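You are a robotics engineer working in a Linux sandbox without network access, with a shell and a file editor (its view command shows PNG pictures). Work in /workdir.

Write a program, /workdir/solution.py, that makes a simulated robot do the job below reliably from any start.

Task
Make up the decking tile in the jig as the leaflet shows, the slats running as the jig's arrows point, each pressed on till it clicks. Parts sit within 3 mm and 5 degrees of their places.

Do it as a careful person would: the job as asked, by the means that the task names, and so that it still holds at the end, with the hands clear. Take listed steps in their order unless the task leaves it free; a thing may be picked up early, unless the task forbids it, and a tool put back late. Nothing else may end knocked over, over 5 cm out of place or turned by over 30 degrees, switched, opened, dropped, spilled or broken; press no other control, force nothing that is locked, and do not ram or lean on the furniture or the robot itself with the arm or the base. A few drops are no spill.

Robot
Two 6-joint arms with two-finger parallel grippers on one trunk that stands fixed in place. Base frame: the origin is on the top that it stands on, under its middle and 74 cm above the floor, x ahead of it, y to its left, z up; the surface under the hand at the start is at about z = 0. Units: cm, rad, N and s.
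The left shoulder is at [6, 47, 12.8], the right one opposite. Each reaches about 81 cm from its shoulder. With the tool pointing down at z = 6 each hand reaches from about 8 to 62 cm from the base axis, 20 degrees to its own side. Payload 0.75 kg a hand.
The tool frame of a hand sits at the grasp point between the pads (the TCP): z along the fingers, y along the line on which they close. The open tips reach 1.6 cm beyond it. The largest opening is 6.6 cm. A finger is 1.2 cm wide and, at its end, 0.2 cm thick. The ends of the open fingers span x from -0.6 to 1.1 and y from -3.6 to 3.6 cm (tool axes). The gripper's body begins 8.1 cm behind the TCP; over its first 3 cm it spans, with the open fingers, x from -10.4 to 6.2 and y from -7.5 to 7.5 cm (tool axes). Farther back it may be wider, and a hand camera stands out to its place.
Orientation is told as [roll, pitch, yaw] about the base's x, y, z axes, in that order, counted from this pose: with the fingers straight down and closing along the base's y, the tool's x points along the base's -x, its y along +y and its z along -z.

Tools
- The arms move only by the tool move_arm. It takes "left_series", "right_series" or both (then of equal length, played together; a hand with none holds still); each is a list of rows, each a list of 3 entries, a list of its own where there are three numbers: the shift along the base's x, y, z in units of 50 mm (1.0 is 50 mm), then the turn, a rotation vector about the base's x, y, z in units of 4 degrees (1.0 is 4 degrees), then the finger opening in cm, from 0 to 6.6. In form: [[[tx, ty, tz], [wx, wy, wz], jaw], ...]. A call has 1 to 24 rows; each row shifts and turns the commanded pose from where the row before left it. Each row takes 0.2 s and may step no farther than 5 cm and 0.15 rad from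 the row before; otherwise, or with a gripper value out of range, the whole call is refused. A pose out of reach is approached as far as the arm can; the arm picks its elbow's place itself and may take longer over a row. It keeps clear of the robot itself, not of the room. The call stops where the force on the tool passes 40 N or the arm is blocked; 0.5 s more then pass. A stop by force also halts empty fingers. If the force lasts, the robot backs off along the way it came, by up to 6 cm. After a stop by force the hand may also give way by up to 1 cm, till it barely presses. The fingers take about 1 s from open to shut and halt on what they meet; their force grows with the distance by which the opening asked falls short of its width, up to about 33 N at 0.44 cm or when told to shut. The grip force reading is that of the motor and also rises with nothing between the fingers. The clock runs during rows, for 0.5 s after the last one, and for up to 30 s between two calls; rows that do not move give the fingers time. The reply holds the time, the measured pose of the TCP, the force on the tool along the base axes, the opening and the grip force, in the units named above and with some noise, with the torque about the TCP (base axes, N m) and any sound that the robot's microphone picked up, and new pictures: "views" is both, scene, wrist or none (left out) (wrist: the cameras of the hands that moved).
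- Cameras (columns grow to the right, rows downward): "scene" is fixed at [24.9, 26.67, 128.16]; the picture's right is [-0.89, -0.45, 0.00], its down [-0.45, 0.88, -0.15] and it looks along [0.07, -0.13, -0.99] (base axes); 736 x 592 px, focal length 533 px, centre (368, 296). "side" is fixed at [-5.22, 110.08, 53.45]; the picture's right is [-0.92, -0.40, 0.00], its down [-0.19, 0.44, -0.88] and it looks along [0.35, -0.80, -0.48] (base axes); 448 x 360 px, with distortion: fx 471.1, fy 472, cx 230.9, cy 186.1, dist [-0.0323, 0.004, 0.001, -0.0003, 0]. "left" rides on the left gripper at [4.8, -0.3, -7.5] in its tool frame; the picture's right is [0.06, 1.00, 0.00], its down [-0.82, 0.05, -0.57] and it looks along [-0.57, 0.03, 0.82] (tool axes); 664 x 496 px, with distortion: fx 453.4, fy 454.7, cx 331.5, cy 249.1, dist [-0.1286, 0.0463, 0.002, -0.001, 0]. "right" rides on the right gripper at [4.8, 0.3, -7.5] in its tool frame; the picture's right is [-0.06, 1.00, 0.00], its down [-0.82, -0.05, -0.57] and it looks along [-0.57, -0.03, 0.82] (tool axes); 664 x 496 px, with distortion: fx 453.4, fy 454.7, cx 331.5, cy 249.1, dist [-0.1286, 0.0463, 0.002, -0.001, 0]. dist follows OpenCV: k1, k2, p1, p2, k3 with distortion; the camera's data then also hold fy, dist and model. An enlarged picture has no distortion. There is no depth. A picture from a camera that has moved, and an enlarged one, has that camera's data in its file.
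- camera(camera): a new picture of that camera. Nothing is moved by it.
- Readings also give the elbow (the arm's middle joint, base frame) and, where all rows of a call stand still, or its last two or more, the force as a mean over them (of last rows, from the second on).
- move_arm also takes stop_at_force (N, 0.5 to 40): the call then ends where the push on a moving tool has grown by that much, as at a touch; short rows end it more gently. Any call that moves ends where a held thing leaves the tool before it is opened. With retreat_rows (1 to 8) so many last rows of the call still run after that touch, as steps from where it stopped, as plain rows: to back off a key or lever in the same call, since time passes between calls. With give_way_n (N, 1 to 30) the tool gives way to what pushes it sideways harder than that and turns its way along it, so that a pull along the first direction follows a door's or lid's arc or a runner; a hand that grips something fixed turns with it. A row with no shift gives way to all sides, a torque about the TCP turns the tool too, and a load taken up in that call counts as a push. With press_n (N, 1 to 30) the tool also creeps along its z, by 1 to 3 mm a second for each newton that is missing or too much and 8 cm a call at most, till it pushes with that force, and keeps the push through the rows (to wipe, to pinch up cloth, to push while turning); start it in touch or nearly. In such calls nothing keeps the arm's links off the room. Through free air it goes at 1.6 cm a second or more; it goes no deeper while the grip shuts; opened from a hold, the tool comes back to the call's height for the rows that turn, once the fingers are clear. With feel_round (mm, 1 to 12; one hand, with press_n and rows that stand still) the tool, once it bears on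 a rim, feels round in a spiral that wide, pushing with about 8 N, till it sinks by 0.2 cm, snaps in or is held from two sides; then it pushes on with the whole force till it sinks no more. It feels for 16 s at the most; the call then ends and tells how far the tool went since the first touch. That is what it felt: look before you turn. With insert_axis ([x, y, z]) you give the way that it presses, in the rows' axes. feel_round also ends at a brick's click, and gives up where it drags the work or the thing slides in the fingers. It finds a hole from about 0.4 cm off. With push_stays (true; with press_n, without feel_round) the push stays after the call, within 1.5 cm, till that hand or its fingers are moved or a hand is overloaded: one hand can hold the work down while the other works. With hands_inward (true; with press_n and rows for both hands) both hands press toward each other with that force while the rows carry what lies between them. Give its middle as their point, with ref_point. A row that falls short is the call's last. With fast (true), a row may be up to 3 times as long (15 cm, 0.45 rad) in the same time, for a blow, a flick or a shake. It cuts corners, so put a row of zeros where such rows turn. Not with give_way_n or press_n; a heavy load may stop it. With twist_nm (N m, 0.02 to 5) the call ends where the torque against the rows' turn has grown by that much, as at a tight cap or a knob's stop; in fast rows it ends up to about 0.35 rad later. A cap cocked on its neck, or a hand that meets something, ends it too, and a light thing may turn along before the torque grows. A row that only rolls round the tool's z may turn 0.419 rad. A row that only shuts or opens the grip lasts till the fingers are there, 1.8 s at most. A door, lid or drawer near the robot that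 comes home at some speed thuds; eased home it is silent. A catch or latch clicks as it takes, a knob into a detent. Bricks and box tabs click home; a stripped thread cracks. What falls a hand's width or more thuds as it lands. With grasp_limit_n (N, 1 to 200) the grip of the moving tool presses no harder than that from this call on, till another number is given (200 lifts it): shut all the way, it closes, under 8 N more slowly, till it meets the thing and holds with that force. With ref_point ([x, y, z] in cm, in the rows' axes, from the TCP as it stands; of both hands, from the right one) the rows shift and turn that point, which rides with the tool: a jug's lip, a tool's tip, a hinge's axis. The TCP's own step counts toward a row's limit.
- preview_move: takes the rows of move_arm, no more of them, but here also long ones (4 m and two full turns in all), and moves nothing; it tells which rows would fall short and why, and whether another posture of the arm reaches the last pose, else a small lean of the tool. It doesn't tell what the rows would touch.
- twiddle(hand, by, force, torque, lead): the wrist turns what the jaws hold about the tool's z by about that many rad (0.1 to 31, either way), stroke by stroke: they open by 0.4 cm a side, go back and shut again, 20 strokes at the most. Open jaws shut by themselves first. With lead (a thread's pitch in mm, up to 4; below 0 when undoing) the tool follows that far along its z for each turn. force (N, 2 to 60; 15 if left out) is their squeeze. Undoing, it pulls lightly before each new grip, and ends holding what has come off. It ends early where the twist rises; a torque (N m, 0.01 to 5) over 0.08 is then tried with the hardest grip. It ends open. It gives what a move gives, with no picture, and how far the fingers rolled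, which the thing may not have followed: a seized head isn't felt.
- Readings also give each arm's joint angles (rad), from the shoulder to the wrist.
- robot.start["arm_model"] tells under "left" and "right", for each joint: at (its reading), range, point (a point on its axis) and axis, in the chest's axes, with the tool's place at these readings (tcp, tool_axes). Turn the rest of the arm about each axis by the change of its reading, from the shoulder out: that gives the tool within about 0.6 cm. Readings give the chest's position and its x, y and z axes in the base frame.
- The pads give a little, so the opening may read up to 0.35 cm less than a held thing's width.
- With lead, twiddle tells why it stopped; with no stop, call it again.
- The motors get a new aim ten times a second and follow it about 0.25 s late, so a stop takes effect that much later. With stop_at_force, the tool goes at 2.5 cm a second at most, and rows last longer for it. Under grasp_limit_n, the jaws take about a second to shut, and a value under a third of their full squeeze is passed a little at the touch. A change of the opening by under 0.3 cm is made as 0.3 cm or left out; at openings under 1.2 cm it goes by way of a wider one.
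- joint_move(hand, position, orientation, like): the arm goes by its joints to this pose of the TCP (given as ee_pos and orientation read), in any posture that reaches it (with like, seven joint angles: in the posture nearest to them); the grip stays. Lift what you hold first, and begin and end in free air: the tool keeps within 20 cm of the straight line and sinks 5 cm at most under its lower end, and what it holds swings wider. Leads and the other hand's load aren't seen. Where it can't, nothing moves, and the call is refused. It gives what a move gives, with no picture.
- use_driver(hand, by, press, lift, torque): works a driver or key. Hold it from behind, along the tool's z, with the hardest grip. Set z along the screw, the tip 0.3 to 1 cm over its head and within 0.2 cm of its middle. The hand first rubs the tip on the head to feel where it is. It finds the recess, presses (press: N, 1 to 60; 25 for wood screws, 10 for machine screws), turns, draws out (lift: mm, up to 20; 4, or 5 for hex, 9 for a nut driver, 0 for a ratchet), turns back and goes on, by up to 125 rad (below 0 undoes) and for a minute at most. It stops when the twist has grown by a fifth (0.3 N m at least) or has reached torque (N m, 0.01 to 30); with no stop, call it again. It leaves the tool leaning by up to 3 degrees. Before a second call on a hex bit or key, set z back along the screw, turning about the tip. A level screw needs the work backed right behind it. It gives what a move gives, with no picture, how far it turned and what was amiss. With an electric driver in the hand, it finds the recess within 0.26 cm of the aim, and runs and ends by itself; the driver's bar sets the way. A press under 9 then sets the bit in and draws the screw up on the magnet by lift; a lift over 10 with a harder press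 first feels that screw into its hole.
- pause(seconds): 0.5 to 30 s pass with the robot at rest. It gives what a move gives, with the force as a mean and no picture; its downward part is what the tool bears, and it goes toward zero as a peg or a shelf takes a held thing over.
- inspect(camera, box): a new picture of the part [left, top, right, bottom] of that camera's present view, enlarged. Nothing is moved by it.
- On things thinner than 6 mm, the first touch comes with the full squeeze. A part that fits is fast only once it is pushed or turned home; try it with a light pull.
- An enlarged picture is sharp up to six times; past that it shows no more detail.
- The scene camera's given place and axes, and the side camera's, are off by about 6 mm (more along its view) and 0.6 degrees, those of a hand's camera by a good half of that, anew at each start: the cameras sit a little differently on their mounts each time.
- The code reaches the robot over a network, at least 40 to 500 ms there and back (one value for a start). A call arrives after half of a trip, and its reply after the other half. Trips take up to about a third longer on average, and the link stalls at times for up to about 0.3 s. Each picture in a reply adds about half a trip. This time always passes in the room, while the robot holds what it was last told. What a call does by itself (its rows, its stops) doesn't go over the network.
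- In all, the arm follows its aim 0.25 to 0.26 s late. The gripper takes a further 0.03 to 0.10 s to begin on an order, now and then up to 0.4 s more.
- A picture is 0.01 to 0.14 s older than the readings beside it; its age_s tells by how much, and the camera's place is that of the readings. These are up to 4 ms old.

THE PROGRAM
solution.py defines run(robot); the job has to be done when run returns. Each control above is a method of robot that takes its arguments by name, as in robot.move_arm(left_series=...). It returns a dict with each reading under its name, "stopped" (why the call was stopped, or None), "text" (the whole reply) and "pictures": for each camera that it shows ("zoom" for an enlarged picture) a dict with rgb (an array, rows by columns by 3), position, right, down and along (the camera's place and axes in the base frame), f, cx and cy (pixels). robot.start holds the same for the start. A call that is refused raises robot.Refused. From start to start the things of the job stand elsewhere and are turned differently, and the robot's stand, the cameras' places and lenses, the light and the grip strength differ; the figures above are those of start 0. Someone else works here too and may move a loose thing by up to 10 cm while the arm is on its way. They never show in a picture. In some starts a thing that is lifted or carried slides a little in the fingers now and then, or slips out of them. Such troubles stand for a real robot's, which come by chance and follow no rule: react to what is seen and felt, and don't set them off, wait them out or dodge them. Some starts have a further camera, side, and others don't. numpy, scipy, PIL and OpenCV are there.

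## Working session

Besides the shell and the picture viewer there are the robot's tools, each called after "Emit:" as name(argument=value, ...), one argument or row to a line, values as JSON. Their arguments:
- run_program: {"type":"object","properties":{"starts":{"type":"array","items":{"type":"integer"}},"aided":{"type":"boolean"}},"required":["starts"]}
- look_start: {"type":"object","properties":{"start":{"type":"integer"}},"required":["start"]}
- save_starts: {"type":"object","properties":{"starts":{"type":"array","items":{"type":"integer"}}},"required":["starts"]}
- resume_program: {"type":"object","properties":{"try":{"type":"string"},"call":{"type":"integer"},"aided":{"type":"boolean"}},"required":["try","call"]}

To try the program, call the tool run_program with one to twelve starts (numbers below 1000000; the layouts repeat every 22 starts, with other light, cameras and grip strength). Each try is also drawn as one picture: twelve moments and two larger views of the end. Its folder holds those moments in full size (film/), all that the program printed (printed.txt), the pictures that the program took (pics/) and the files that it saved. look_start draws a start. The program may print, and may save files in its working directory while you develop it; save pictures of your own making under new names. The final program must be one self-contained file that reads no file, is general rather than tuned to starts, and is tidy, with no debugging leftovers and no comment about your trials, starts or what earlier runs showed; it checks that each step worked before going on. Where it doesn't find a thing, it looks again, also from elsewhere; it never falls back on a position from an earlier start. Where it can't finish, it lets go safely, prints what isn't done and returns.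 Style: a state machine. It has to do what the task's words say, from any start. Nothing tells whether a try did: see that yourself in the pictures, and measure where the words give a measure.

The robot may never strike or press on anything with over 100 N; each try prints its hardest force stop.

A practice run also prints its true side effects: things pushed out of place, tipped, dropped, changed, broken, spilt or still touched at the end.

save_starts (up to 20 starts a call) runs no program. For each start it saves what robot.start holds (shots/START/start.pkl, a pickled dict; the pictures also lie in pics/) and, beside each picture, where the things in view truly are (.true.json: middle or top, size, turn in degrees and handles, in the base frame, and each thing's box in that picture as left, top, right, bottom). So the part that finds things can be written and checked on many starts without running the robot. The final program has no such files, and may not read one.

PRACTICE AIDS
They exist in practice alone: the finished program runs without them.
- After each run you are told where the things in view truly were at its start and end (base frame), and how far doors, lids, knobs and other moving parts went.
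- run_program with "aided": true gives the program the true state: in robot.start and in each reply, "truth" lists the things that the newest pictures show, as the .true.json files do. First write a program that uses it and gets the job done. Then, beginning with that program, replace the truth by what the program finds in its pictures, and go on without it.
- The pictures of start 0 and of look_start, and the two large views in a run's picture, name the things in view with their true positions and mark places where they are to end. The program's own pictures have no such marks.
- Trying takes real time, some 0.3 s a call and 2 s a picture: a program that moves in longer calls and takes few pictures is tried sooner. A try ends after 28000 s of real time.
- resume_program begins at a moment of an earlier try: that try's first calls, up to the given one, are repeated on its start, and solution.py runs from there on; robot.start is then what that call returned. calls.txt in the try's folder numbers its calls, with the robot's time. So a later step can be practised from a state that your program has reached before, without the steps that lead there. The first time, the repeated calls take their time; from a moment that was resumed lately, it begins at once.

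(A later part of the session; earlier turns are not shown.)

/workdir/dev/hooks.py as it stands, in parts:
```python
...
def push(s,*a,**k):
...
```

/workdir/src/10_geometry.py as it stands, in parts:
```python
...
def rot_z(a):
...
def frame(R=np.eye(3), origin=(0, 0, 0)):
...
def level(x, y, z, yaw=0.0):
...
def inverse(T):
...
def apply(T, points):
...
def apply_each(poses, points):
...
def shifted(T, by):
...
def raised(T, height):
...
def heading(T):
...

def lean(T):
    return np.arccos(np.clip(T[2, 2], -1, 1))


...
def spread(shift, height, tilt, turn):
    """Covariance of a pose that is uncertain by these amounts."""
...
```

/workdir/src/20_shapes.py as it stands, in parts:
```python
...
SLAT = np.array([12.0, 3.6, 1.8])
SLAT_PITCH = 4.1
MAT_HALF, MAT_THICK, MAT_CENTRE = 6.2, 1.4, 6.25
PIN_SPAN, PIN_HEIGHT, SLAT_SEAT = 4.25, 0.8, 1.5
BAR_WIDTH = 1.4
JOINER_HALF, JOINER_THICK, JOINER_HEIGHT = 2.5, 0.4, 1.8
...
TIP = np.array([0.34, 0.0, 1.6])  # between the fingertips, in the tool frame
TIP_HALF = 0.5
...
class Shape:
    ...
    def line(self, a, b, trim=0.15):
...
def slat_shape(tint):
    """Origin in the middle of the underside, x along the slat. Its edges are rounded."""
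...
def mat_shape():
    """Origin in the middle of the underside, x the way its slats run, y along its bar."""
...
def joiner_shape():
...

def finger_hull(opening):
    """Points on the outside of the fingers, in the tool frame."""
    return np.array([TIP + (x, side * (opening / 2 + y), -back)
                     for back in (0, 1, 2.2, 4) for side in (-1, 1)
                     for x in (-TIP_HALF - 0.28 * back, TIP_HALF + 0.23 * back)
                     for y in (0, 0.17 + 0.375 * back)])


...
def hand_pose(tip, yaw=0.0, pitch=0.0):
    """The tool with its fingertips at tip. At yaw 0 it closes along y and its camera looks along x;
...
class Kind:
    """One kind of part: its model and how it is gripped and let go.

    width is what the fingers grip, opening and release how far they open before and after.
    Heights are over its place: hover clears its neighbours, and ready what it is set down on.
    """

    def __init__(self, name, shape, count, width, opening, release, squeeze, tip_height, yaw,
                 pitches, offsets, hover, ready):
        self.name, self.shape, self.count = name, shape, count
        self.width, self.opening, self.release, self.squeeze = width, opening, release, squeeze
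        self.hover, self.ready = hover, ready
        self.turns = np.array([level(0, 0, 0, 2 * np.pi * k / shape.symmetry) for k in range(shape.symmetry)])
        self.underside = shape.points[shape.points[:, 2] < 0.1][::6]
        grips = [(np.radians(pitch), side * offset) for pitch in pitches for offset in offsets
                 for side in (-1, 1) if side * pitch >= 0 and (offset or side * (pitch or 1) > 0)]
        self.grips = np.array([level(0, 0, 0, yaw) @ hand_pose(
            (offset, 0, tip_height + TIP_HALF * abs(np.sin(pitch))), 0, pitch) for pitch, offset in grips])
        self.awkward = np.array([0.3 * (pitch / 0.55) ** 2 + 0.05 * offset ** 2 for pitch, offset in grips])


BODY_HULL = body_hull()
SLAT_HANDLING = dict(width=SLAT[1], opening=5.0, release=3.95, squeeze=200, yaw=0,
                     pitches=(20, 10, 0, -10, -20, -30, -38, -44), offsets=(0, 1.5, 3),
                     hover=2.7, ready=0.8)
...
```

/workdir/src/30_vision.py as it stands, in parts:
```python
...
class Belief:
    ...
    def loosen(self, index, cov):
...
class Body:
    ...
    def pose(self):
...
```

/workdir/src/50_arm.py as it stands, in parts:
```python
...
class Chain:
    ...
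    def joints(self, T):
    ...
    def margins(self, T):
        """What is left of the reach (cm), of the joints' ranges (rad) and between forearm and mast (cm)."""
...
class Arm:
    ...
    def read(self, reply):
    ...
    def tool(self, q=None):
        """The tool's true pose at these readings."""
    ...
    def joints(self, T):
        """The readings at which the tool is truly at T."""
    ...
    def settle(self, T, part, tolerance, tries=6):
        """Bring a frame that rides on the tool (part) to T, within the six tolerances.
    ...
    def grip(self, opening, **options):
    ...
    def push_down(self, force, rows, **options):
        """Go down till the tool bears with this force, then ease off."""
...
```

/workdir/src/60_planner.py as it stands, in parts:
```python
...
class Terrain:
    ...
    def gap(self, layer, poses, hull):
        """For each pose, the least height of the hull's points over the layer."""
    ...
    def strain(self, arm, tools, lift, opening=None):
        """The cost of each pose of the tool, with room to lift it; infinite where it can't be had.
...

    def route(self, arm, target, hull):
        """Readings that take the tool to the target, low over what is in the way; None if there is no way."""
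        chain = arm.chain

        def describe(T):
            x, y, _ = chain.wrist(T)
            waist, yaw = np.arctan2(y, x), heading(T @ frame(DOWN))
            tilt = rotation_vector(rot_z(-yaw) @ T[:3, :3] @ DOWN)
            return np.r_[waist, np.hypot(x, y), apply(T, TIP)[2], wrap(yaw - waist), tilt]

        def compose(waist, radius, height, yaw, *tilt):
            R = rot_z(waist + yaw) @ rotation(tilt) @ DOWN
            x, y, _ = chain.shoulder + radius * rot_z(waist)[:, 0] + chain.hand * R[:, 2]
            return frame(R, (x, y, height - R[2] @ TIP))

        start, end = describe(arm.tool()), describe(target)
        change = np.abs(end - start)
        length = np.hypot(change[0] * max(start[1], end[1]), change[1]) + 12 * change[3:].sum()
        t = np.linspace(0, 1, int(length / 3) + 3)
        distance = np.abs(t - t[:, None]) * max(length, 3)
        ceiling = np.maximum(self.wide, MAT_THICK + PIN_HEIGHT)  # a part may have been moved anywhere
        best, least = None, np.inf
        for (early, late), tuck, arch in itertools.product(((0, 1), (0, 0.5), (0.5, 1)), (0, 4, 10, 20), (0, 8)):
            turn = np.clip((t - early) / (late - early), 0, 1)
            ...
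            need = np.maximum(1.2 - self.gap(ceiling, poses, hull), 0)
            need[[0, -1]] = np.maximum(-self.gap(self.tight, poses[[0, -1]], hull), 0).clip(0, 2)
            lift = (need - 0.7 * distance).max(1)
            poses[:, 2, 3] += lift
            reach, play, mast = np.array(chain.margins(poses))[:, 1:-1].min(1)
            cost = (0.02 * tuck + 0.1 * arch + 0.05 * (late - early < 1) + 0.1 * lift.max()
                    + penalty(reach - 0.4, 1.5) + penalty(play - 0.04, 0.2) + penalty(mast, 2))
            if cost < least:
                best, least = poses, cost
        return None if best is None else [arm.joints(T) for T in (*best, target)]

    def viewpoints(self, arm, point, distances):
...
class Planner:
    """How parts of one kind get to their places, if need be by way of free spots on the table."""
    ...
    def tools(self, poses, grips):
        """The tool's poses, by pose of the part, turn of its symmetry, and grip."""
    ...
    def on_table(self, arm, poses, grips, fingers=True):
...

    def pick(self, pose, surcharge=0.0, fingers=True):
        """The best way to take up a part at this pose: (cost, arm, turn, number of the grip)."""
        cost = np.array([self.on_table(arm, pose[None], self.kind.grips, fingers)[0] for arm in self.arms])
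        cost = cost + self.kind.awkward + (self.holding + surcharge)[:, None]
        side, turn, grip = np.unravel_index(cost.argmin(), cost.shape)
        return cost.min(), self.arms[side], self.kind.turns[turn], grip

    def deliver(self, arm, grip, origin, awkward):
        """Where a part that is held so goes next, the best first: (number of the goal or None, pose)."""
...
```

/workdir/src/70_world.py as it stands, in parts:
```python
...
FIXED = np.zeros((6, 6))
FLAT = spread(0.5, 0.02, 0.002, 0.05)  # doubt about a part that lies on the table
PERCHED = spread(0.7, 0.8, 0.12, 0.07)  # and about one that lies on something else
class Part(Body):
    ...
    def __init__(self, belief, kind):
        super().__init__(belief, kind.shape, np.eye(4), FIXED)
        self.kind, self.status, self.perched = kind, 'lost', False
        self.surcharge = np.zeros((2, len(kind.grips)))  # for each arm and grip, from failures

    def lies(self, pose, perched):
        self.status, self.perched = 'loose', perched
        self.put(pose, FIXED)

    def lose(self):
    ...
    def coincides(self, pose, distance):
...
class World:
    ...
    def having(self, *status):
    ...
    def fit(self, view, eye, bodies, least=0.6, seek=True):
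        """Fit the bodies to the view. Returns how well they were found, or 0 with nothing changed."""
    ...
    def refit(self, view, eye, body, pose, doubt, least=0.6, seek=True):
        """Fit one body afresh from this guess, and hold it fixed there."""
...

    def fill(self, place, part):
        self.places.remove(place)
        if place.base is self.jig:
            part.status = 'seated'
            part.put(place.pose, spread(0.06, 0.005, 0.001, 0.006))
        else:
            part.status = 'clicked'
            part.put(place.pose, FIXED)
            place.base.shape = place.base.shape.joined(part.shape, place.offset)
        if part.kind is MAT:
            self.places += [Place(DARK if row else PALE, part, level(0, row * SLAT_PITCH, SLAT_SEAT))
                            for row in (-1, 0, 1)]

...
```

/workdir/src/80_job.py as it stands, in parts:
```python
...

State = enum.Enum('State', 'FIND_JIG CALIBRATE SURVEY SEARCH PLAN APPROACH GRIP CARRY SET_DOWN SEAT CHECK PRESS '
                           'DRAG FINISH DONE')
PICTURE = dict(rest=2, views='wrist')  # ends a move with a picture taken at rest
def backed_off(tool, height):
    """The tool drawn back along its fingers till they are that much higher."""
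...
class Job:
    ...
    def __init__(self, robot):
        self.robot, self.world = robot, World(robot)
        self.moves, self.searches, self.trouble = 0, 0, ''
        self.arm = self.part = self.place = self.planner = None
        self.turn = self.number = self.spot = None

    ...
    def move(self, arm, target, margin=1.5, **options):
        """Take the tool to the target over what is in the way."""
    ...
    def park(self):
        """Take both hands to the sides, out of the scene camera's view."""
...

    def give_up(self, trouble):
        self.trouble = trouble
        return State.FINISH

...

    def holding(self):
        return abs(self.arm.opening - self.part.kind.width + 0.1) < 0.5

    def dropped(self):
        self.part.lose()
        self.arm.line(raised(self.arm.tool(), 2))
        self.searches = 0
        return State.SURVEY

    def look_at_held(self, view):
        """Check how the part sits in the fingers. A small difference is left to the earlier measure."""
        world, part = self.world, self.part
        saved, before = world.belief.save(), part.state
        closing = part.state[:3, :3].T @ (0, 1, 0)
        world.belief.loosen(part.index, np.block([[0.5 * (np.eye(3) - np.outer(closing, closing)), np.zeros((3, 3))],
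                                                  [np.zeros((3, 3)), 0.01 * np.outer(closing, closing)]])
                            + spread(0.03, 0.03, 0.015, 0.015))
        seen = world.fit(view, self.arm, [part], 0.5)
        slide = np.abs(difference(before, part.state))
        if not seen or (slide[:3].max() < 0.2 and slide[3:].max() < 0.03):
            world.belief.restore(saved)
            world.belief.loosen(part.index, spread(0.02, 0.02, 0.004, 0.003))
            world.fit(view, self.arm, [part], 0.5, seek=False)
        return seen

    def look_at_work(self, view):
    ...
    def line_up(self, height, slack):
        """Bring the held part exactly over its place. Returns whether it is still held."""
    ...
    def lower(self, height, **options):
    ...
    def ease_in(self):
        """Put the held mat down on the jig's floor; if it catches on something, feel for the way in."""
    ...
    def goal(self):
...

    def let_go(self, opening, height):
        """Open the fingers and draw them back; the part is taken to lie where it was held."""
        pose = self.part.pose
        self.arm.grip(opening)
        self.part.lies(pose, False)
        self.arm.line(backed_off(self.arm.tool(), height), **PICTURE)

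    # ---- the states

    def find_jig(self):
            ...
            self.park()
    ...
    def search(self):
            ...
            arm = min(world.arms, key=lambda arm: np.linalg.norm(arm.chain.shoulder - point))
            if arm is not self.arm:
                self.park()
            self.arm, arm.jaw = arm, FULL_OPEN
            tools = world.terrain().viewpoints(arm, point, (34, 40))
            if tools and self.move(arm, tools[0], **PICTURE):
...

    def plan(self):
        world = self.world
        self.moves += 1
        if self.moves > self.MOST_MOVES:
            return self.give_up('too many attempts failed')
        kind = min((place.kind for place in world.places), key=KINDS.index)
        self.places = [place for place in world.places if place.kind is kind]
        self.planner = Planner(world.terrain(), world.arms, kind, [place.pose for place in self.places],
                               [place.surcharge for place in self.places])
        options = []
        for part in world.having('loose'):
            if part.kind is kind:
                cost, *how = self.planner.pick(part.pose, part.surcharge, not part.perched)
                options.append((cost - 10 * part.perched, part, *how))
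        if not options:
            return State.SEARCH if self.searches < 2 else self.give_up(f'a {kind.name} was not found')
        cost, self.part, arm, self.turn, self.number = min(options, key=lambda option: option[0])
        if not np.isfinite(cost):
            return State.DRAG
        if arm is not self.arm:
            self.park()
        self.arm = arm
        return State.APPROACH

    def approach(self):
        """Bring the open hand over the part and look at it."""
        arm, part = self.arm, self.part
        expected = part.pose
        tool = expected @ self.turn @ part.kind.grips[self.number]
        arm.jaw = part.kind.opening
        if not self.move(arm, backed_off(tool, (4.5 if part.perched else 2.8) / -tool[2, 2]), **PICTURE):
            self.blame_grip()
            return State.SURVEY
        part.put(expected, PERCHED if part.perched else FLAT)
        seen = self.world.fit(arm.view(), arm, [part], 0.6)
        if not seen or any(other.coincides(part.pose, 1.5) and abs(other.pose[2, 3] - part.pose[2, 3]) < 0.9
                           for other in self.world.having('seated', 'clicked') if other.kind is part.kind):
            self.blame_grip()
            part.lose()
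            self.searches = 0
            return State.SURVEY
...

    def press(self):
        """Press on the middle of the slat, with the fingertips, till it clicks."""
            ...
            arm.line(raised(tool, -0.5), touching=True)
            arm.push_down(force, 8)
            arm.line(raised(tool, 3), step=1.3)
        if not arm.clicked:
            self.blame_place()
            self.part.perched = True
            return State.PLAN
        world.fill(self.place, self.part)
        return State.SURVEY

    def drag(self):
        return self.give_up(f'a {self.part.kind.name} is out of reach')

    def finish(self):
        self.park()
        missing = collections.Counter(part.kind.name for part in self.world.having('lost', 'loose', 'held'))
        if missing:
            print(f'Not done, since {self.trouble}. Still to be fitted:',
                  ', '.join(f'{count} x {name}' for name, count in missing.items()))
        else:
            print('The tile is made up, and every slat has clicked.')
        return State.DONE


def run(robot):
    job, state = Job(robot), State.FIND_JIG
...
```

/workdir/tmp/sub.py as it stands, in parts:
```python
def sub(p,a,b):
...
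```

```bash
cd /workdir && grep -v "ov[0-9]" runs/022_start2/log.txt | cut -c1-200 | sed -n 1,400p | grep -E "==|release|lies|pressed|settle|felt|!!|to \[|in hand" | head -170
```

```text
  == joiner0 [55 30.1 0 57.5 0] left pitch 10 off [0 0 0.2] 
    settle 0.4 in 1 [0 0.6 0 0.4 0.3 0]
    in hand [-0.3 0.1 -0.8 0.5 -0.3 0]
    to [37.8 0.1 0.9 90.3 0]
    settle 0.5 in 0 [-0.2 0.9 -0.7 -0.1 -0.5 0.1]
    settle 0.5 in 2 [0.3 -0.4 0.8 -0.1 0.4 0]
    release at [0.3 -0.4 9.3 -0.1 0.4 0] F [-0.6, -0.1, 3.3] held 4.93
    lies [0 0 0 0 0 -90]
  == mat1 [44.8 51.5 0 13.5 0] left pitch 0 off [0 0 0.3] 
    settle 0.4 in 1 [-0.6 -0.2 0.3 0.1 0.1 0]
    in hand [-0.2 -0.3 0.7 0.3 0.2 0.1]
    to [31.6 6.3 1.4 90.3 0]
    settle 0.4 in 0 [0.8 0 0.3 0.2 -0.2 0.2]
    settle 0.3 in 0 [0.2 0.1 -0.3 0.1 0.1 -0.1]
    felt to [-0.9 -0.6 0.3 -0.2 0.2 0.1] False
    release at [-1.9 -1.1 0.6 -0.4 0.5 0.3] F [2.2, -1.5, 1.7] held 1.29
    lies [0 0 0 0 0 0]
  == mat2 [25.2 44.3 0 141.9 0] left pitch 10 off [0 0 0.4] 
    settle 0.8 in 2 [-0.2 1.1 -0.3 0.3 -0.3 0]
    in hand [-0.2 -0.4 -0.2 -0.5 0.3 0]
    to [44.1 6.4 1.4 0.3 0]
    settle 0.7 in 1 [0.7 -1.5 -0.8 -0.5 -0.8 0]
    settle 0.6 in 4 [-0.1 0 0.6 -0.1 -0.5 0.3]
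    felt to [3.4 -2.9 10.4 -1 -0.6 -0.9] False
    felt to [1.2 -1.5 0.1 -0.9 -0.5 0.2] False
    release at [1.2 -1.5 1 -0.8 -0.3 0.1] F [-3.2, 3.4, -4.8] held 1.33
    lies [0 0 0 0 0 0]
  == mat3 [20.8 21.4 0 118 0] left pitch 10 off [0 0 0.4] 
    settle 0.7 in 2 [0.3 0.9 0 1 -0.1 -0.2]
    in hand [-0.3 -0.2 0.1 0 1.2 -0.2]
    to [31.6 -6.2 1.4 0.3 0]
    settle 0.2 in 1 [0.2 0.1 -0.8 -0.2 -0.5 0.2]
    settle 0.9 in 1 [-0.8 0.5 -0.4 -0.4 -0.1 0.1]
    felt to [0.6 -2.2 12.4 -0.6 -0.4 -0.3] False
    felt to [1.6 -2.1 0.5 -0.8 -0.6 0] False
    release at [1.5 -2.1 0.9 -0.8 -0.6 0] F [3.1, -5.8, -4.4] held 1.33
    lies [0 0 0 0 0 0]
  == mat4 [41.6 22.4 0 80.3 0] left pitch 10 off [0 0 0.4] 
    settle 0.7 in 1 [-1.9 -0.4 -0.5 -0.1 0.9 0.1]
    in hand [-0.2 -1.5 -0.2 1 -0.2 0]
    to [15 5 0 -90 0]
    release at [0.8 0.3 1 -0.2 0.1 0.1] F [-0.3, -1.3, 2.9] held 1.29
  == mat4 [15.1 5.1 0 -89.6 0] right pitch 20 off [0 0 0.5] 
    settle 0.5 in 1 [0.8 0.6 -0.4 0.8 -0.3 -0.1]
    in hand [0 0.8 0.1 -0.2 1.1 -0.5]
    to [44.1 -6.1 1.4 90.3 0]
    settle 0.5 in 0 [-0.2 1 1 -0.4 -0.3 0.1]
    settle 0.7 in 3 [0.5 0 0.5 -0.7 -0.6 0.1]
    felt to [2.5 -2.2 12.7 -0.3 -0.4 -0.6] False
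    felt to [-0.6 -0.8 -0.7 -1.3 -0.1 -0.1] False
    release at [-0.2 -0.7 -0.2 -1.2 -0.4 0] F [1.5, 3.3, -5.1] held 1.33
    lies [0 0 0 0 0 0]
  == pale5 [53 -20.8 0 86.8 0] right pitch 0 off [0 0 0.4] 
    settle 0.8 in 0 [1.1 0.3 -0.5 -0.1 -0.2 0.4]
    in hand [1.5 -0.1 1.6 -0.3 -0.1 0.2]
    to [31.7 -6.2 2.9 0.4 0]
    settle 0.9 in 0 [1.9 -1.1 -0.1 0.2 -0.1 0.3]
    settle 1.0 in 4 [-0.5 -0.2 -0.9 -1.2 0.1 0.3]
    release at [-0.5 -0.2 7.1 -1.2 0.1 0.3] F [-2.6, -4.0, 0.6] held 3.54
    lies [-1.3 -0.2 2.2 0.1 -0.2 0]
    pressed 26 [2.2 3.7 17.8] [-2.6, -4.5, 27.5] True
  == pale6 [35.4 -22.7 0 100.2 0] right pitch 10 off [0 0 0.4] 
    settle 0.5 in 2 [0 0 0 -0.7 -0.1 0.1]
    in hand [0.2 -0.1 -1 -0.6 -0.2 0.1]
    to [44.3 -6 2.9 -89.4 0]
    settle 0.6 in 2 [-0.2 -1.1 -0.4 -0.6 0.3 -0.1]
    settle 0.4 in 2 [0.3 0.1 0.2 -0.2 0 0]
    release at [0.3 0 8.2 -0.2 0 0] F [2.0, 1.8, -5.0] held 3.54
    lies [-1.1 -0.5 2.1 -0.1 -0.3 0.1]
    pressed 26 [3.8 -4.8 18.6] [-6.4, -7.7, 27.7] True
  == pale7 [44.2 -26.3 0 112.3 0] right pitch 10 off [0 0 0.4] 
    settle 0.8 in 1 [0.5 -0.7 -0.6 0 0.1 0.2]
    in hand [0.5 -0.1 1.6 0 0 0]
    to [31.7 6.2 2.9 -89.3 0]
    settle 0.3 in 1 [-0.7 0.5 0.5 0.2 0.1 -0.1]
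    settle 0.7 in 2 [0.4 -0.1 1.1 0 0 -0.1]
    release at [0.4 -0.1 9.1 0 0 -0.1] F [-6.6, -11.8, -0.9] held 3.54
    lies [-1.4 -0.1 2.5 0 -0.3 -0.4]
    pressed 26 [9 -2.7 19.7] [-0.8, -2.4, 25.9] True
  == pale8 [30.2 -39.6 0 91.9 0] right pitch -10 off [0 0 0.4] 
    settle 0.3 in 1 [-1 -0.4 0.1 -0.4 0.2 -0.2]
    in hand [-0.6 -0.1 -0.2 -0.5 -0.1 -0.2]
    to [20 0 0 90 0]
    release at [0.6 -0.7 0 0 -0.1 -0.1] F [0.9, 1.0, 3.2] held 3.54
  == pale8 [19.8 0.2 0 89.8 0] left pitch -10 off [0 0 0.4] 
    settle 2.5 in 3 [-3.5 0.3 -1.7 -0.8 -0.4 0.7]
    in hand [-0.4 0 0.5 -0.5 0.2 0]
    to [44.1 6.4 2.9 -179.2 0]
    settle 0.8 in 1 [-1.4 1.6 2 0.1 0.2 0]
    settle 1.5 in 4 [0.3 1.2 0.8 1.1 0.6 0]
    release at [0.2 1.2 8.8 1.1 0.6 0] F [9.1, -12.0, -2.0] held 3.54
    lies [1.9 0.2 2.3 -0.2 -0.4 0.4]
    pressed 26 [2.7 -2.2 18.6] [-5.4, 5.4, 29.7] True
  == dark9 [19.3 -35.2 0 61.4 0] right pitch 0 off [0 0 0.6] 
    settle 0.5 in 3 [-1.1 -0.7 -0.4 0 0.4 0]
    in hand [-0.7 0 -0.3 0 -0.3 0]
    to [31.9 -10.4 2.9 0.7 0.1]
    settle 0.6 in 1 [0.5 -1 0.2 0.2 -1.2 -0.1]
    settle 0.8 in 0 [-0.5 0.3 0 0.3 -0.6 0]
    release at [-0.5 0.3 8 0.3 -0.6 0] F [0.2, 0.3, 2.6] held 3.5
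    lies [-1.6 -0.2 2.8 -0.7 -0.1 0]
    pressed 26 [1.5 1.9 18.3] [-3.2, -4.8, 29.3] True
  == dark10 [37.7 -42 0 90.1 0] right pitch 0 off [0 0 0.6] 
    settle 2.0 in 3 [0.3 0.6 1.4 -0.2 0 -0.1]
    in hand [0.4 -0.1 1.1 -0.2 0.2 -0.2]
    to [40.2 -6 2.9 90.7 0.1]
    settle 0.5 in 1 [0.5 0 1.8 -0.2 0.5 0.1]
    settle 0.8 in 3 [-0.5 0.7 0 0.1 0.3 0.1]
    release at [-0.5 0.7 8 0.1 0.3 0.1] F [-0.6, 0.6, -3.0] held 3.54
    lies [-2.7 -0.6 2.1 0.2 -1 0.3]
    pressed 26 [2.2 0.6 17.4] [-3.3, -3.7, 28.3] True
  == dark11 [53.1 -37.2 0 176 0] right pitch 0 off [0 0 0.6] 
    settle 0.6 in 1 [-0.1 0.9 0.1 0 -0.1 -0.2]
    in hand [0.3 0 0.3 0 0.1 -0.2]
    to [31.8 -2.2 2.9 -179 0.1]
    settle 0.5 in 2 [0 -0.6 0 0.7 -1 -0.1]
    settle 0.8 in 3 [0 0.7 -0.9 -0.1 0.3 0.1]
    release at [0 0.7 7.1 -0.1 0.3 0.1] F [-5.7, -8.2, -0.5] held 3.54
    lies [1 0.9 1.3 0.1 0.3 -0.6]
    pressed 26 [1.1 4.1 17.3] [-0.9, -2.1, 29.5] True
  == dark12 [59.1 -49.5 0 112.8 0] right pitch 10 off [0 0 0.7] 
    settle 0.7 in 3 [0.6 -0.2 -0.5 0.9 -0.1 -0.1]
    in hand [0.8 0.2 -1.1 1.1 -0.1 -0.2]
    to [27.5 6.2 2.9 -89.2 0.2]
    settle 0.8 in 1 [-1.5 -0.6 -0.3 0.4 0.1 0]
    settle 1.5 in 4 [-0.6 -1.2 -1.1 0.2 0.7 0.1]
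    release at [-0.6 -1.2 6.9 0.2 0.7 0.1] F [1.4, 1.4, 2.5] held 3.5
    lies [-1 -0.5 2.9 -0.4 -0.3 -0.3]
    pressed 26 [6.6 -2.6 20.8] [-2.3, -4.9, 20.5] False
    pressed 30 [8.3 -1.5 19.8] [-0.6, -6.3, 34.0] True
  == dark15 [28.1 -21.8 0 96.2 0] right pitch 20 off [0 0 0.8] 
    settle 0.5 in 1 [0.3 -0.8 -0.3 -0.2 -0.3 -0.3]
    in hand [0 -0.1 -0.4 -0.4 0.4 -0.2]
    to [48.4 -6 2.9 90.7 0.1]
    settle 1.0 in 0 [1.4 0 -3.7 0.3 0.4 0.3]
    settle 0.9 in 0 [-0.7 0.1 -1.2 0 -0.3 -0.1]
    release at [-0.7 0.1 6.8 0 -0.3 -0.1] F [2.6, 2.2, 2.6] held 3.5
    lies [0.9 0.4 2.5 0 -0.2 -0.3]
    pressed 26 [6.3 -7.3 19.3] [-2.8, -2.2, 25.1] True
  == dark16 [40.8 -54.8 0 176.8 0] right pitch 20 off [0 0 0.8] 
    settle 1.2 in 3 [0.8 -1.6 0.8 0.2 0.2 0]
    in hand [-0.3 0.1 -0.2 0.4 0.4 -0.2]
    to [35.6 6.3 2.9 90.7 0.2]
    settle 0.6 in 2 [0.6 -1.2 1.8 0.6 -0.1 -0.1]
    settle 1.0 in 4 [0.8 0.3 0.3 -0.1 0 0.3]
    release at [0.8 0.3 8.3 -0.1 0 0.3] F [7.0, 9.8, -1.8] held 3.5
    lies [0.1 0.5 1.4 0 1.3 0.3]
    pressed 26 [8.8 -3.8 19.4] [-0.2, -2.0, 23.8] True
  == dark14 [11.8 -13.2 0 154.9 0] right pitch 10 off [0 0 0.7] 
    settle 1.0 in 3 [-0.8 0 0.7 0.1 0.5 0.1]
    in hand [-0.9 -0.1 0.4 -0.1 -0.8 0.1]
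    to [20 2.5 0 90 0]
    release at [0.4 0 0.6 0 0 -0.2] F [-0.2, 1.6, 2.4] held 3.5
  == dark14 [19.8 2.5 0 90.8 0] left pitch 0 off [0 0 0.6] 
    settle 0.6 in 1 [0.5 -0.9 -0.1 0.1 -0.2 0.2]
    in hand [0.1 0 -0.6 -0.1 0.4 0.1]
    to [44 10.6 2.9 0.7 0]
    settle 0.5 in 1 [-1 -0.4 -0.2 -0.8 -0.9 0.1]
    settle 0.7 in 4 [0.3 0.6 -0.4 0.6 -0.1 0]
    release at [0.3 0.6 7.6 0.6 -0.1 0] F [5.1, -4.7, -2.8] held 3.54
    lies [1 -0.5 2.3 0.1 -0.3 0]
    pressed 26 [0.7 -1.4 17.3] [-5.8, 6.6, 28.9] True
  == dark13 [69.7 -30.5 0 -2.4 0] right pitch -30 off [0 0 0.9] 
    settle 0.6 in 1 [1.9 0.5 0 -0.2 -0.3 -0.1]
    in hand [1.8 0 -0.2 0.1 0.4 -0.2]
    to [44.1 2.3 2.9 0.6 0]
    settle 0.3 in 2 [0.4 -0.2 1.2 -0.7 0.6 -0.1]
    settle 0.8 in 1 [-0.4 -0.6 0.3 -0.6 0.1 0.3]
    release at [-0.4 -0.6 8.3 -0.6 0.1 0.3] F [7.7, 15.2, -2.1] held 3.5
    lies [-0.9 -5.1 6.3 1.5 0.6 -0.1]
```

View /workdir/start0/pics/000_scene.png

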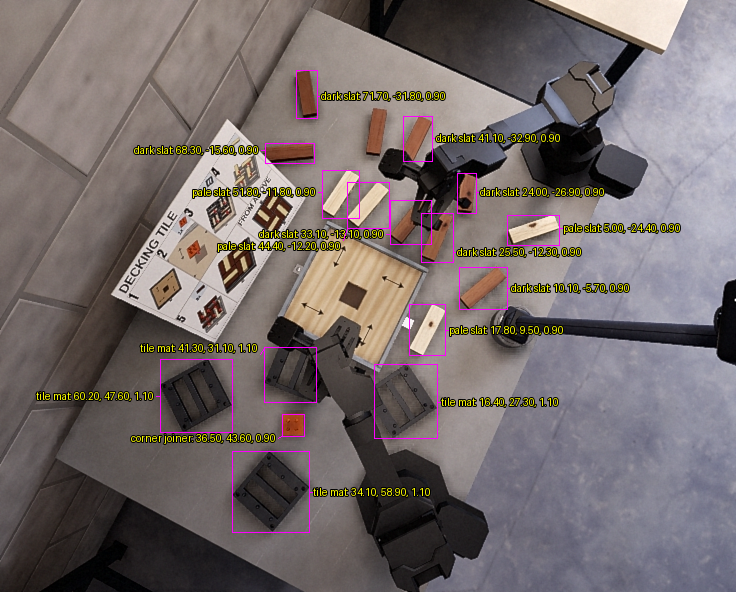

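```bash
cd /workdir && cp -r src tmp/src_022 && cat tmp/plan.py tmp/sub.py && cd tmp && cat > e1.py <<'EOF'
from sub import sub
S='src/20_shapes.py'
sub(S,"MAT_CENTRE = 6.2, 1.4, 6.25","MAT_CENTRE = 6.2, 1.4, 6.28")
sub(S,'''def finger_hull(opening):
    """Points on the outside of the fingers, in the tool frame."""
    return np.array([TIP + (x, side * (opening / 2 + y), -back)
                     for back in (0, 1, 2.2, 4) for side in (-1, 1)''','''def finger_hull(opening, levels=(0, 1, 2.2, 4)):
    """Points on the outside of the fingers, so far behind their tips, in the tool frame."""
    return np.array([TIP + (x, side * (opening / 2 + y), -back)
                     for back in levels for side in (-1, 1)''')
sub(S,'''    width is what the fingers grip, opening and release how far they open before and after.
    Heights are over its place: hover clears its neighbours, and ready what it is set down on.
    """

    def __init__(self, name, shape, count, width, opening, release, squeeze, tip_height, yaw,
                 pitches, offsets, hover, ready):
        self.name, self.shape, self.count = name, shape, count
        self.width, self.opening, self.release, self.squeeze = width, opening, release, squeeze
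        self.hover, self.ready = hover, ready
''','''    width is what the fingers grip, opening how far they open before and after.
    Heights are over its place: hover clears its neighbours, and ready what it is set down on.
    leeway is how far along x, y and z it may seem to be off and still lie in its place.
    """

    def __init__(self, name, shape, count, width, opening, squeeze, tip_height, yaw,
                 pitches, offsets, hover, ready, leeway):
        self.name, self.shape, self.count = name, shape, count
        self.width, self.opening, self.squeeze, self.tip_height = width, opening, squeeze, tip_height
        self.hover, self.ready, self.leeway = hover, ready, leeway
''')
s=open('/workdir/'+S).read(); i=s.index('SLAT_HANDLING = dict')
s=s[:i]+'''SLAT_HANDLING = dict(width=SLAT[1], opening=5.0, squeeze=200, yaw=0,
                     pitches=(20, 10, 0, -10, -20, -30, -38, -44), offsets=(0, 1.5, 3),
                     hover=2.7, leeway=(0.45, 0.4, 0.58))
JOINER = Kind('joiner', joiner_shape(), 1, width=2 * JOINER_HALF, opening=6.4, squeeze=15,
              tip_height=0.08, yaw=0, pitches=(10, 0, -10, -20, -30), offsets=(0, 1),
              hover=3.0, ready=0.85, leeway=(0.3, 0.3, 0.3))
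MAT = Kind('mat', mat_shape(), 4, width=BAR_WIDTH, opening=3.8, squeeze=200,
           tip_height=0.3, yaw=np.pi / 2, pitches=(20, 10, 0, -10, -20, -30, -38), offsets=(0, 1.5, 3),
           hover=3.2, ready=1.7, leeway=(0.45, 0.45, 0.55))
PALE = Kind('pale slat', slat_shape((-5, 9, -1)), 4, tip_height=0.35, ready=0.8, **SLAT_HANDLING)
# A dark slat is let go with the fingertips just above its neighbours.
DARK = Kind('dark slat', slat_shape((6, -5, -1.5)), 8, tip_height=0.75, ready=1.15, **SLAT_HANDLING)
KINDS = JOINER, MAT, PALE, DARK  # in the leaflet's order
'''
open('/workdir/'+S,'w').write(s)

G='src/10_geometry.py'
sub(G,'''def lean(T):''','''def levelled(T, height):
    return level(*T[:2, 3], height, heading(T))


def lean(T):''')

P='src/60_planner.py'
sub(P,'''    def route(self, arm, target, hull):
        """Readings that take the tool to the target, low over what is in the way; None if there is no way."""
        chain = arm.chain
''','''    def route(self, arm, target, hull):
        """Readings that take the tool to the target, if need be by way of an upright pose; or None."""
        chain, start = arm.chain, arm.tool()
        waist = chain.joints(np.array([start, target]))[:, 0].mean().clip(-0.9, 0.9)
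        upright = hand_pose((*(chain.shoulder + 30 * rot_z(waist)[:, 0])[:2], 16), waist)
        for stops in ((start, target), (start, upright, target)):
            legs = [self.leg(chain, A, B, hull) for A, B in zip(stops, stops[1:])]
            if all(legs):
                return [arm.joints(T) for leg in legs for T in leg]
        return None

    def leg(self, chain, origin, target, hull):
        """Poses of the tool from the origin to the target, low over what is in the way; or None."""
''')
sub(P,"start, end = describe(arm.tool()), describe(target)","start, end = describe(origin), describe(target)")
sub(P,'''                best, least = poses, cost
        return None if best is None else [arm.joints(T) for T in (*best, target)]
''','''                best, least = [*poses, target], cost
        return best
''')
sub(P,'''    def pick(self, pose, surcharge=0.0, fingers=True):
        """The best way to take up a part at this pose: (cost, arm, turn, number of the grip)."""
        cost = np.array([self.on_table(arm, pose[None], self.kind.grips, fingers)[0] for arm in self.arms])
        cost = cost + self.kind.awkward + (self.holding + surcharge)[:, None]
''','''    def fetching(self, poses, fingers=True):
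        """The cost of getting a part home from each pose, by pose, arm, turn and grip."""
        cost = np.stack([self.on_table(arm, poses, self.kind.grips, fingers) for arm in self.arms], 1)
        return cost + self.kind.awkward + self.holding[:, None]

    def pick(self, pose, surcharge, fingers):
        """The best way to take up a part at this pose: (cost, arm, turn, number of the grip)."""
        cost = self.fetching(pose[None], fingers)[0] + surcharge[:, None]
''')
s=open('/workdir/'+P).read()
s+='''
    def hardship(self, poses):
        """For each pose of a part, the cost of fetching it, or else more the farther it is out of reach."""
        reach, play, mast = np.stack([arm.chain.margins(self.tools(poses, self.kind.grips)) for arm in self.arms], 2)
        lack = np.maximum(2 - reach, 0) + 6 * np.maximum(0.2 - play, 0) + np.maximum(-mast, 0)
        return np.minimum(self.fetching(poses).min((1, 2, 3)), 12) + 2 * lack.min((1, 2, 3))

    def pushes(self, pose):
        """Ways to push a part across the table: (point of contact, normal there, direction, length, outcome)."""
        terrain, underside = self.terrain, self.kind.underside
        gyration = np.square(underside).sum(1).mean()
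        overlap = min(terrain.gap(terrain.tight, pose, underside), 0) - 0.1
        for (inside, outside, _), slant in itertools.product(apply(pose, self.kind.shape.probes), (-0.55, 0, 0.55)):
            contact, normal = (inside + outside) / 2, (inside - outside) / np.linalg.norm(inside - outside)
            direction, moved = rot_z(slant) @ normal, pose
            for length in range(1, 8):
                point = contact + (length - 1) * direction
                lever = (point - moved[:3, 3]) * (1, 1, 0)
                turn = np.cross(lever, direction)[2] / (gyration + lever @ lever)
                moved, slant = level(*(point + direction), turn) @ shifted(moved, -point), slant - turn
                if abs(slant) > 0.8 or terrain.gap(terrain.tight, moved, underside) < overlap:
                    break
                if length in (2, 4, 7):
                    yield contact, normal, direction, length, moved

    def stroke(self, pose, terrain, run_up):
        """The best push with shut fingers on a part that can't be gripped: (arm, from, to), or None.

        terrain shows the part, while the planner's own leaves it out.
        """
        angles = np.array(list(itertools.product(np.arange(24) * np.pi / 12, np.radians((30, 0, -25, -38, -46, -52)))))
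        hands = np.array([hand_pose((0, 0, pose[2, 3] + min(self.kind.tip_height, 0.5) + TIP_HALF * abs(np.sin(pitch))),
                                    yaw, pitch) for yaw, pitch in angles])
        fingers = apply_each(hands, finger_hull(0, np.arange(0, 5, 0.25)))
        pushes = list(self.pushes(pose))
        hardship = self.hardship(np.array([pose] + [push[-1] for push in pushes]))
        best, least = None, np.inf
        for gain, (contact, normal, direction, length, _) in sorted(zip(hardship[0] - hardship[1:], pushes),
                                                                   key=lambda option: -option[0]):
            if gain < max(0.1, -least):
                break
            foremost = np.where(fingers[..., 2] < contact[2], fingers @ normal, -np.inf).argmax(1)
            start = hands.copy()
            start[:, :2, 3] += (contact - run_up * direction - fingers[np.arange(len(hands)), foremost])[:, :2]
            middle, end = (shifted(start, (run_up + length) * direction * share) for share in (0.5, 1))
            for arm in self.arms:
                cost = (terrain.strain(arm, start, self.LIFT, 1.2) + self.terrain.strain(arm, middle, 0, 1.2)
                        + self.terrain.strain(arm, end, self.LIFT, 1.2)) / 3 + np.square(angles[:, 1]) - gain
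                if cost.min() < least:
                    best, least = (arm, start[cost.argmin()], end[cost.argmin()]), cost.min()
        return best
'''
open('/workdir/'+P,'w').write(s)
EOF
python e1.py && cd .. && python -c "
import sys; sys.path.insert(0,'dev'); import lib; print('ok')"
```

```text
from det import *
def setup(s):
    r=Fake(s); w=World(r); parts,J,L=pickle.load(open(f'/workdir/surv/w{s}.pkl','rb'))
    A=np.array([p[1][:2,3] for p in parts]); P=[];Q=[]
    for k,T in r.truth:
        i=np.linalg.norm(A-T[:2,3],axis=1).argmin(); P.append(A[i]); Q.append(T[:2,3])
    M=cv2.estimateAffinePartial2D(np.array(P),np.array(Q),ransacReprojThreshold=9)[0]
    fix=lambda T:level(*(M@np.r_[T[:2,3],1]),round(T[2,3],1),heading(T)+np.arctan2(M[1,0],M[0,0]))
    w.jig.state=fix(J); w.leaflet.state=fix(L); w.fixtures=[w.jig,w.leaflet]
    for p,(k,T) in zip(w.parts,parts): p.lies(fix(T),False)
    w.lay_out(ARROWS); return w
def pitch(G): return round(np.degrees(np.arccos(-G[2,2])))*(1 if (G[:3,2]@G[:3,0]*0+G[2,0])>0 else -1)
def park(a):
    w=np.sign(a.chain.shoulder[1])*np.radians(60); p=a.chain.shoulder+21*np.array([np.cos(w),np.sin(w),0]); return hand_pose((p[0],p[1],22),w)
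if __name__=='__main__':
  for s in list(map(int,sys.argv[1:])) or range(20):
    w=setup(s); out=[]; t=time.time(); n=0
    for a in w.arms: a.q=a.joints(park(a))
    while w.places and n<60:
        n+=1; kind=min((p.kind for p in w.places),key=KINDS.index); places=[p for p in w.places if p.kind is kind]
        te=w.terrain(); pl=Planner(te,w.arms,kind,[p.pose for p in places],np.zeros((len(places),2)))
        opts=[(*pl.pick(p.pose),p) for p in w.having('loose') if p.kind is kind]
        c,a,turn,g,p=min(opts,key=lambda o:o[0])
        if not np.isfinite(c):
            out.append('\n   !!%s%s'%(kind.name,show(p.pose)[[0,1,3]].round().tolist())); p.put(places[0].pose,FIXED); w.fill(places[0],p); continue
        G=kind.grips[g]; T=p.pose@turn@G; bad=''
        if te.route(a,T@frame(origin=(0,0,-3)),np.r_[BODY_HULL,finger_hull(5)]) is None: bad+='R1'
        i,D=pl.deliver(a,G,p.pose@turn,kind.awkward[g])[0]
        a.q=a.joints(raised(T,2.6))
        if te.route(a,raised(D@G,2.7),np.r_[BODY_HULL,finger_hull(4),apply(inverse(G),kind.underside)]) is None: bad+='R2'
        a.q=a.joints(raised(D@G,2.7))
        if te.route(a,park(a),np.r_[BODY_HULL,finger_hull(5)]) is None: bad+='R3'
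        a.q=a.joints(park(a))
        off=np.linalg.norm(apply(G,TIP)[:2])
        out.append('%s%s%d%s%s%s%s'%(kind.name[0],a.side[0].upper(),pitch(G),'/%.0f'%off if off>.1 else '','~' if i is None else '','(%.1f)'%c if c-(i is None)>1 else '',' ***'+bad if bad else ''))
        p.put(D,FIXED)
        if i is not None: w.fill(places[i],p)
    print('L%d'%s,show(w.jig.pose)[:2].round(),n,'%.0fs'%(time.time()-t),' '.join(out),flush=True)
def sub(p,a,b):
    p='/workdir/'+p; s=open(p).read(); assert s.count(a)==1,(p,a,s.count(a)); open(p,'w').write(s.replace(a,b))
ok
```

```bash
cd /workdir/tmp && cat > e2.py <<'EOF'
from sub import sub
W='src/70_world.py'
sub(W,'''        self.surcharge = np.zeros((2, len(kind.grips)))  # for each arm and grip, from failures

    def lies''','''        self.surcharge = np.zeros((2, len(kind.grips)))  # for each arm and grip, from failures
        self.place = None
        self.pressed = False  # in vain, as it lies now

    def lies''')
sub(W,'''    def fill(self, place, part):
        self.places.remove(place)
        if place.base is self.jig:
            part.status = 'seated'
            part.put(place.pose, spread(0.06, 0.005, 0.001, 0.006))
        else:
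''','''    def place_under(self, part):
        """The open place that the part lies in, if any."""
        kind = part.kind
        for place, turn in itertools.product(self.places, kind.turns):
            miss = apply(inverse(place.pose @ turn) @ part.pose, kind.underside) - kind.underside
            if place.kind is kind and (np.abs(miss) < kind.leeway).all():
                return place
        return None

    def forget_play(self):
        """What sits in the jig has some play there, which is measured anew each time."""
        for part in self.having('seated'):
            part.put(part.place.pose, spread(0.06, 0.005, 0.001, 0.006))

    def fill(self, place, part):
        self.places.remove(place)
        part.place = place
        if place.base is self.jig:
            part.status = 'seated'
            part.put(place.pose, FIXED)
        else:
''')
J='src/80_job.py'
s=open('/workdir/'+J).read()
def cut(a,b,new):
    global s
    i,j=s.index(a),s.index(b); assert i<j,(a,b); s=s[:i]+new+s[j:]
s=s.replace('''        self.moves, self.searches, self.trouble = 0, 0, ''
        self.arm = self.part = self.place = self.planner = None
''','''        self.moves, self.searches, self.strokes, self.trouble = 0, 0, 0, ''
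        self.arm = self.part = self.place = self.places = self.planner = None
''')
cut('    def give_up(','    def holding(','''    def use(self, arm):
        if arm is not self.arm:
            self.park()
        self.arm = arm

    def make_planner(self, terrain):
        return Planner(terrain, self.world.arms, self.places[0].kind, [place.pose for place in self.places],
                       [place.surcharge for place in self.places])

    def give_up(self, trouble):
        self.trouble = trouble
        return State.FINISH

    def blame_grip(self):
        self.part.surcharge[self.world.arms.index(self.arm), self.number] += 0.8
        self.part.surcharge += 0.25

    def blame_place(self):
        self.place.surcharge[self.world.arms.index(self.arm)] += 0.4

    def lost(self):
        """The part isn't where it should be: look for it."""
        self.part.lose()
        self.searches = 0
        return State.SURVEY

''')
cut('    def dropped(','    def look_at_held(','''    def dropped(self):
        self.part.lose()
        self.arm.line(raised(self.arm.tool(), 2))
        return self.lost()

''')
cut('    def let_go(','    # ---- the states','''    def let_go(self, **options):
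        """Open the fingers and draw them back; the part is taken to lie where it was held."""
        pose = self.part.pose
        self.arm.grip(self.part.kind.opening)
        self.part.lies(pose, False)
        self.arm.line(backed_off(self.arm.tool(), 3.2), **options)

    def gripping_pose(self):
        """Where the tool takes hold of the part. One that lies on other things is gripped as deep as they allow."""
        part, kind = self.part, self.part.kind
        if not part.perched:
            return part.pose @ self.turn @ kind.grips[self.number]
        tool = levelled(part.pose @ level(0, 0, 1), part.pose[2, 3]) @ self.turn @ kind.grips[self.number]
        terrain = self.world.terrain(without=[part])
        room = terrain.gap(terrain.tight, tool, finger_hull(kind.opening, (0, 0.5, 1, 2)))
        return raised(tool, max(-room - 0.1, 0.1 - kind.tip_height))

    def accept(self, place):
        """The part lies in this place: a slat is still to be pressed on."""
        self.place = place
        if place.base is not self.world.jig:
            return State.PRESS
        self.world.fill(place, self.part)
        return State.SURVEY

''')
s=s.replace('''            if arm is not self.arm:
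                self.park()
            self.arm, arm.jaw = arm, FULL_OPEN
''','''            self.use(arm)
            arm.jaw = FULL_OPEN
''')
cut('    def plan(','    def press(','''    def plan(self):
        """Choose the part, the arm and the grip for the next step of the leaflet."""
        world = self.world
        self.moves += 1
        if self.moves > self.MOST_MOVES:
            return self.give_up('too many attempts failed')
        kind = min((place.kind for place in world.places), key=KINDS.index)
        self.places = [place for place in world.places if place.kind is kind]
        self.planner = self.make_planner(world.terrain())
        parts = [part for part in world.having('loose') if part.kind is kind or part.perched]
        if not parts:
            return State.SEARCH if self.searches < 2 else self.give_up(f'a {kind.name} was not found')
        parts = [part for part in parts if part.kind is kind]
        picks = [self.planner.pick(part.pose, part.surcharge, not part.perched) for part in parts]
        self.part, (cost, arm, self.turn, self.number) = min(
            zip(parts, picks), key=lambda option: option[1][0] - 10 * option[0].perched)
        if not np.isfinite(cost) or self.part.surcharge.min() > 0.9:
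            return State.PUSH
        self.use(arm)
        return State.APPROACH

    def push(self):
        """Push a part that can't be gripped toward where it can."""
        world, part = self.world, self.part
        self.strokes += 1
        part.surcharge *= 0
        stroke = self.make_planner(world.terrain(without=[part])).stroke(
            part.pose, world.terrain(), 0.8 + 0.25 * (self.strokes % 3))
        if stroke is None:
            return State.SURVEY if self.strokes % 4 else self.give_up(f'a {part.kind.name} is out of reach')
        arm, start, end = stroke
        self.use(arm)
        arm.jaw = 0.0
        if self.move(arm, raised(start, Planner.LIFT)):
            arm.line(raised(start, 0.3), touching=True)
            arm.settle(start, np.eye(4), (0.25, 0.25, 0.2, 0.04, 0.04, 0.04), 2)
            arm.line(end, step=0.6, touching=True, rest=1)
            back = (start - end)[:3, 3]
            arm.line(raised(shifted(arm.tool(), 0.7 * back / np.linalg.norm(back)), Planner.LIFT))
        return self.lost()

    def approach(self):
        """Bring the open hand over the part and look at it."""
        arm, part, world = self.arm, self.part, self.world
        expected, tool = part.pose, self.gripping_pose()
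        arm.jaw = part.kind.opening
        if not self.move(arm, backed_off(tool, (4.5 if part.perched else 2.8) / -tool[2, 2]), **PICTURE):
            self.blame_grip()
            return State.SURVEY
        view = arm.view()
        if part.perched:
            self.look_at_work(view)
        part.put(expected, PERCHED if part.perched else FLAT)
        if not world.fit(view, arm, [part], 0.6) or any(
                other.coincides(part.pose, 1.5) and abs(other.pose[2, 3] - part.pose[2, 3]) < 0.9
                for other in world.having('seated', 'clicked') if other.kind is part.kind):
            self.blame_grip()
            return self.lost()
        place = world.place_under(part)
        return self.accept(place) if place and not part.pressed else State.GRIP

    def grip(self):
        arm, part, kind = self.arm, self.part, self.part.kind
        tool = self.gripping_pose()
        arm.line(backed_off(tool, 2.2))
        down = arm.line(backed_off(tool, 0.15), step=0.7, touching=True)
        if down and arm.tool()[2, 3] - tool[2, 3] < 0.75:
            arm.settle(tool, np.eye(4), (0.3, 0.15, 0.07, 0.025, 0.025, 0.03), 3)
            arm.grip(0, grasp_limit_n=kind.squeeze, views='wrist')
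        part.pressed = False
        if not down or arm.jaw or not self.holding():
            self.blame_grip()
            arm.grip(kind.opening)
            arm.line(backed_off(arm.tool(), 3))
            return State.PLAN if part.perched else self.lost()
        self.world.belief.loosen(part.index, PERCHED / 4 if part.perched else spread(0.1, 0.02, 0.005, 0.03))
        self.world.fit(arm.view(), arm, [part], 0.5)
        part.status = 'held'
        part.put(inverse(arm.tool()) @ part.pose, spread(0.06, 0.04, 0.015, 0.008), arm)
        arm.line(raised(arm.tool(), Planner.LIFT), step=1.4)
        return State.CARRY

    def carry(self):
        """Take the part over its place, or over a free spot from which it can be passed on."""
        arm, part = self.arm, self.part
        grip = inverse(part.state)
        for number, pose in self.planner.deliver(arm, grip, part.pose, part.kind.awkward[self.number]):
            arrived = self.holding() and self.move(arm, raised(pose, part.kind.hover) @ grip, **PICTURE)
            if not self.holding():
                return self.dropped()
            if arrived and number is None:
                self.place, self.spot = None, pose
                return State.SET_DOWN
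            if arrived:
                self.place, self.turn = self.places[number], inverse(self.planner.goals[number]) @ pose
                return State.SEAT
        self.blame_grip()
        return State.PUT_BACK

    def set_down(self):
        arm, part = self.arm, self.part
        self.look_at_held(arm.view())
        self.lower(0.1, rest=1)
        if not self.holding():
            return self.dropped()
        self.let_go()
        part.lies(levelled(part.pose, 0), False)
        return State.SURVEY

    def put_back(self):
        """Put the held part down on whatever is under it."""
        arm, part, terrain = self.arm, self.part, self.world.terrain()
        arm.line(raised(arm.tool(), 0.1 - terrain.gap(terrain.tight, part.pose, part.kind.underside)), touching=True)
        self.let_go()
        return self.lost()

    def seat(self):
        """Line the part up over its place by the hand's camera, lower it and let go."""
        kind = self.part.kind
        self.world.forget_play()
        self.arm.clicked = False
        if not self.line_up(kind.hover, 2.5):
            return self.dropped()
        for _ in range(3):
            self.lower(kind.ready, **PICTURE)
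            if not self.line_up(kind.ready, 1):
                return self.dropped()
            if kind is not MAT or self.ease_in():
                break
        self.let_go(**PICTURE)
        return State.CHECK

    def check(self):
        """See whether the part lies in its place; if not, it is taken up again."""
        arm, part, world = self.arm, self.part, self.world
        view = arm.view()
        self.look_at_work(view)
        seen = world.refit(view, arm, part, raised(self.goal(), 0.15), spread(0.25, 0.35, 0.05, 0.035), 0.5)
        if seen and world.place_under(part) is self.place:
            return self.accept(self.place)
        self.blame_place()
        part.perched = True
        return State.PLAN

''')
cut('        if not arm.clicked:\n            self.blame_place()','def run(robot)','''        if not arm.clicked:
            self.blame_place()
            self.part.perched = self.part.pressed = True
            return State.PLAN
        arm.clicked = False
        world.fill(self.place, self.part)
        return State.SURVEY

    def finish(self):
        self.park()
        missing = collections.Counter(part.kind.name for part in self.world.having('lost', 'loose', 'held'))
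        if missing:
            print(f'Not done, since {self.trouble}. Still to be fitted:',
                  ', '.join(f'{count} x {name}' for name, count in missing.items()))
        else:
            print('The tile is made up, and every slat has clicked.')
        return State.DONE


''')
s=s.replace("arm.push_down(force, 8)","arm.push_down(force, 10)")
s=s.replace("""'FIND_JIG CALIBRATE SURVEY SEARCH PLAN APPROACH GRIP CARRY SET_DOWN SEAT CHECK PRESS '
                           'DRAG FINISH DONE')""","""'FIND_JIG CALIBRATE SURVEY SEARCH PLAN PUSH APPROACH GRIP CARRY SET_DOWN PUT_BACK '
                           'SEAT CHECK PRESS FINISH DONE')""")
open('/workdir/'+J,'w').write(s)
EOF
python e2.py && cd .. && python -c "
import sys; sys.path.insert(0,'dev'); import lib; print('ok')"; cat tmp/det.py | head -40
```

```text
ok
import sys,json; sys.path.insert(0,'/workdir/dev')
from lib import *
K={'corner joiner':JOINER,'tile mat':MAT,'dark slat':DARK,'pale slat':PALE}
class Fake:
    def __init__(s,n):
        s.start=pickle.load(open(f'/workdir/shots/{n}/start.pkl','rb')); s.d=pickle.load(open(f'/workdir/surv/{n}.pkl','rb'))
        s.truth=[(K[t['name']],level(*t['centre'][:2],0,np.radians(t['yaw']))) for t in s.d['truth']]
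    def camera(s,camera): return s.d
def world(n):
    r=Fake(n); w=World(r); v=w.scene()
    a=w.find_fixture(v,w.camera,w.jig,JIG_FLOOR,TABLE); b=w.find_fixture(v,w.camera,w.leaflet,0,(30,85,-45,45),np.radians(np.arange(-40,41,2.5)))
    ar=w.read_arrows(v,w.camera); w.lay_out(ar); w.discover(v,w.camera,TABLE)
    return r,w,v,(a,b,ar==ARROWS or ar)
if __name__=='__main__':
  for s in list(map(int,sys.argv[1:])) or range(20):
    t=time.time(); r,w,v,ok=world(s); t=time.time()-t
    err=[min(apart(T,p.pose) for p in w.having('loose') if p.kind is k) for k,T in r.truth]
    n=len(w.having('loose')); t2=time.time(); w.confirm(v)
    print(s,ok,show(w.jig.pose),show(w.leaflet.pose),n,len(w.having('loose')),sum(p.perched for p in w.parts),'err %.2f  %.1fs %.1fs'%(max(err),t,time.time()-t2))
    w.robot=None
    for a in w.arms: a.robot=None; a.reply=None
    pickle.dump(([(KINDS.index(p.kind),p.pose) for p in w.parts],w.jig.pose,w.leaflet.pose),open(f'/workdir/surv/w{s}.pkl','wb'))
```

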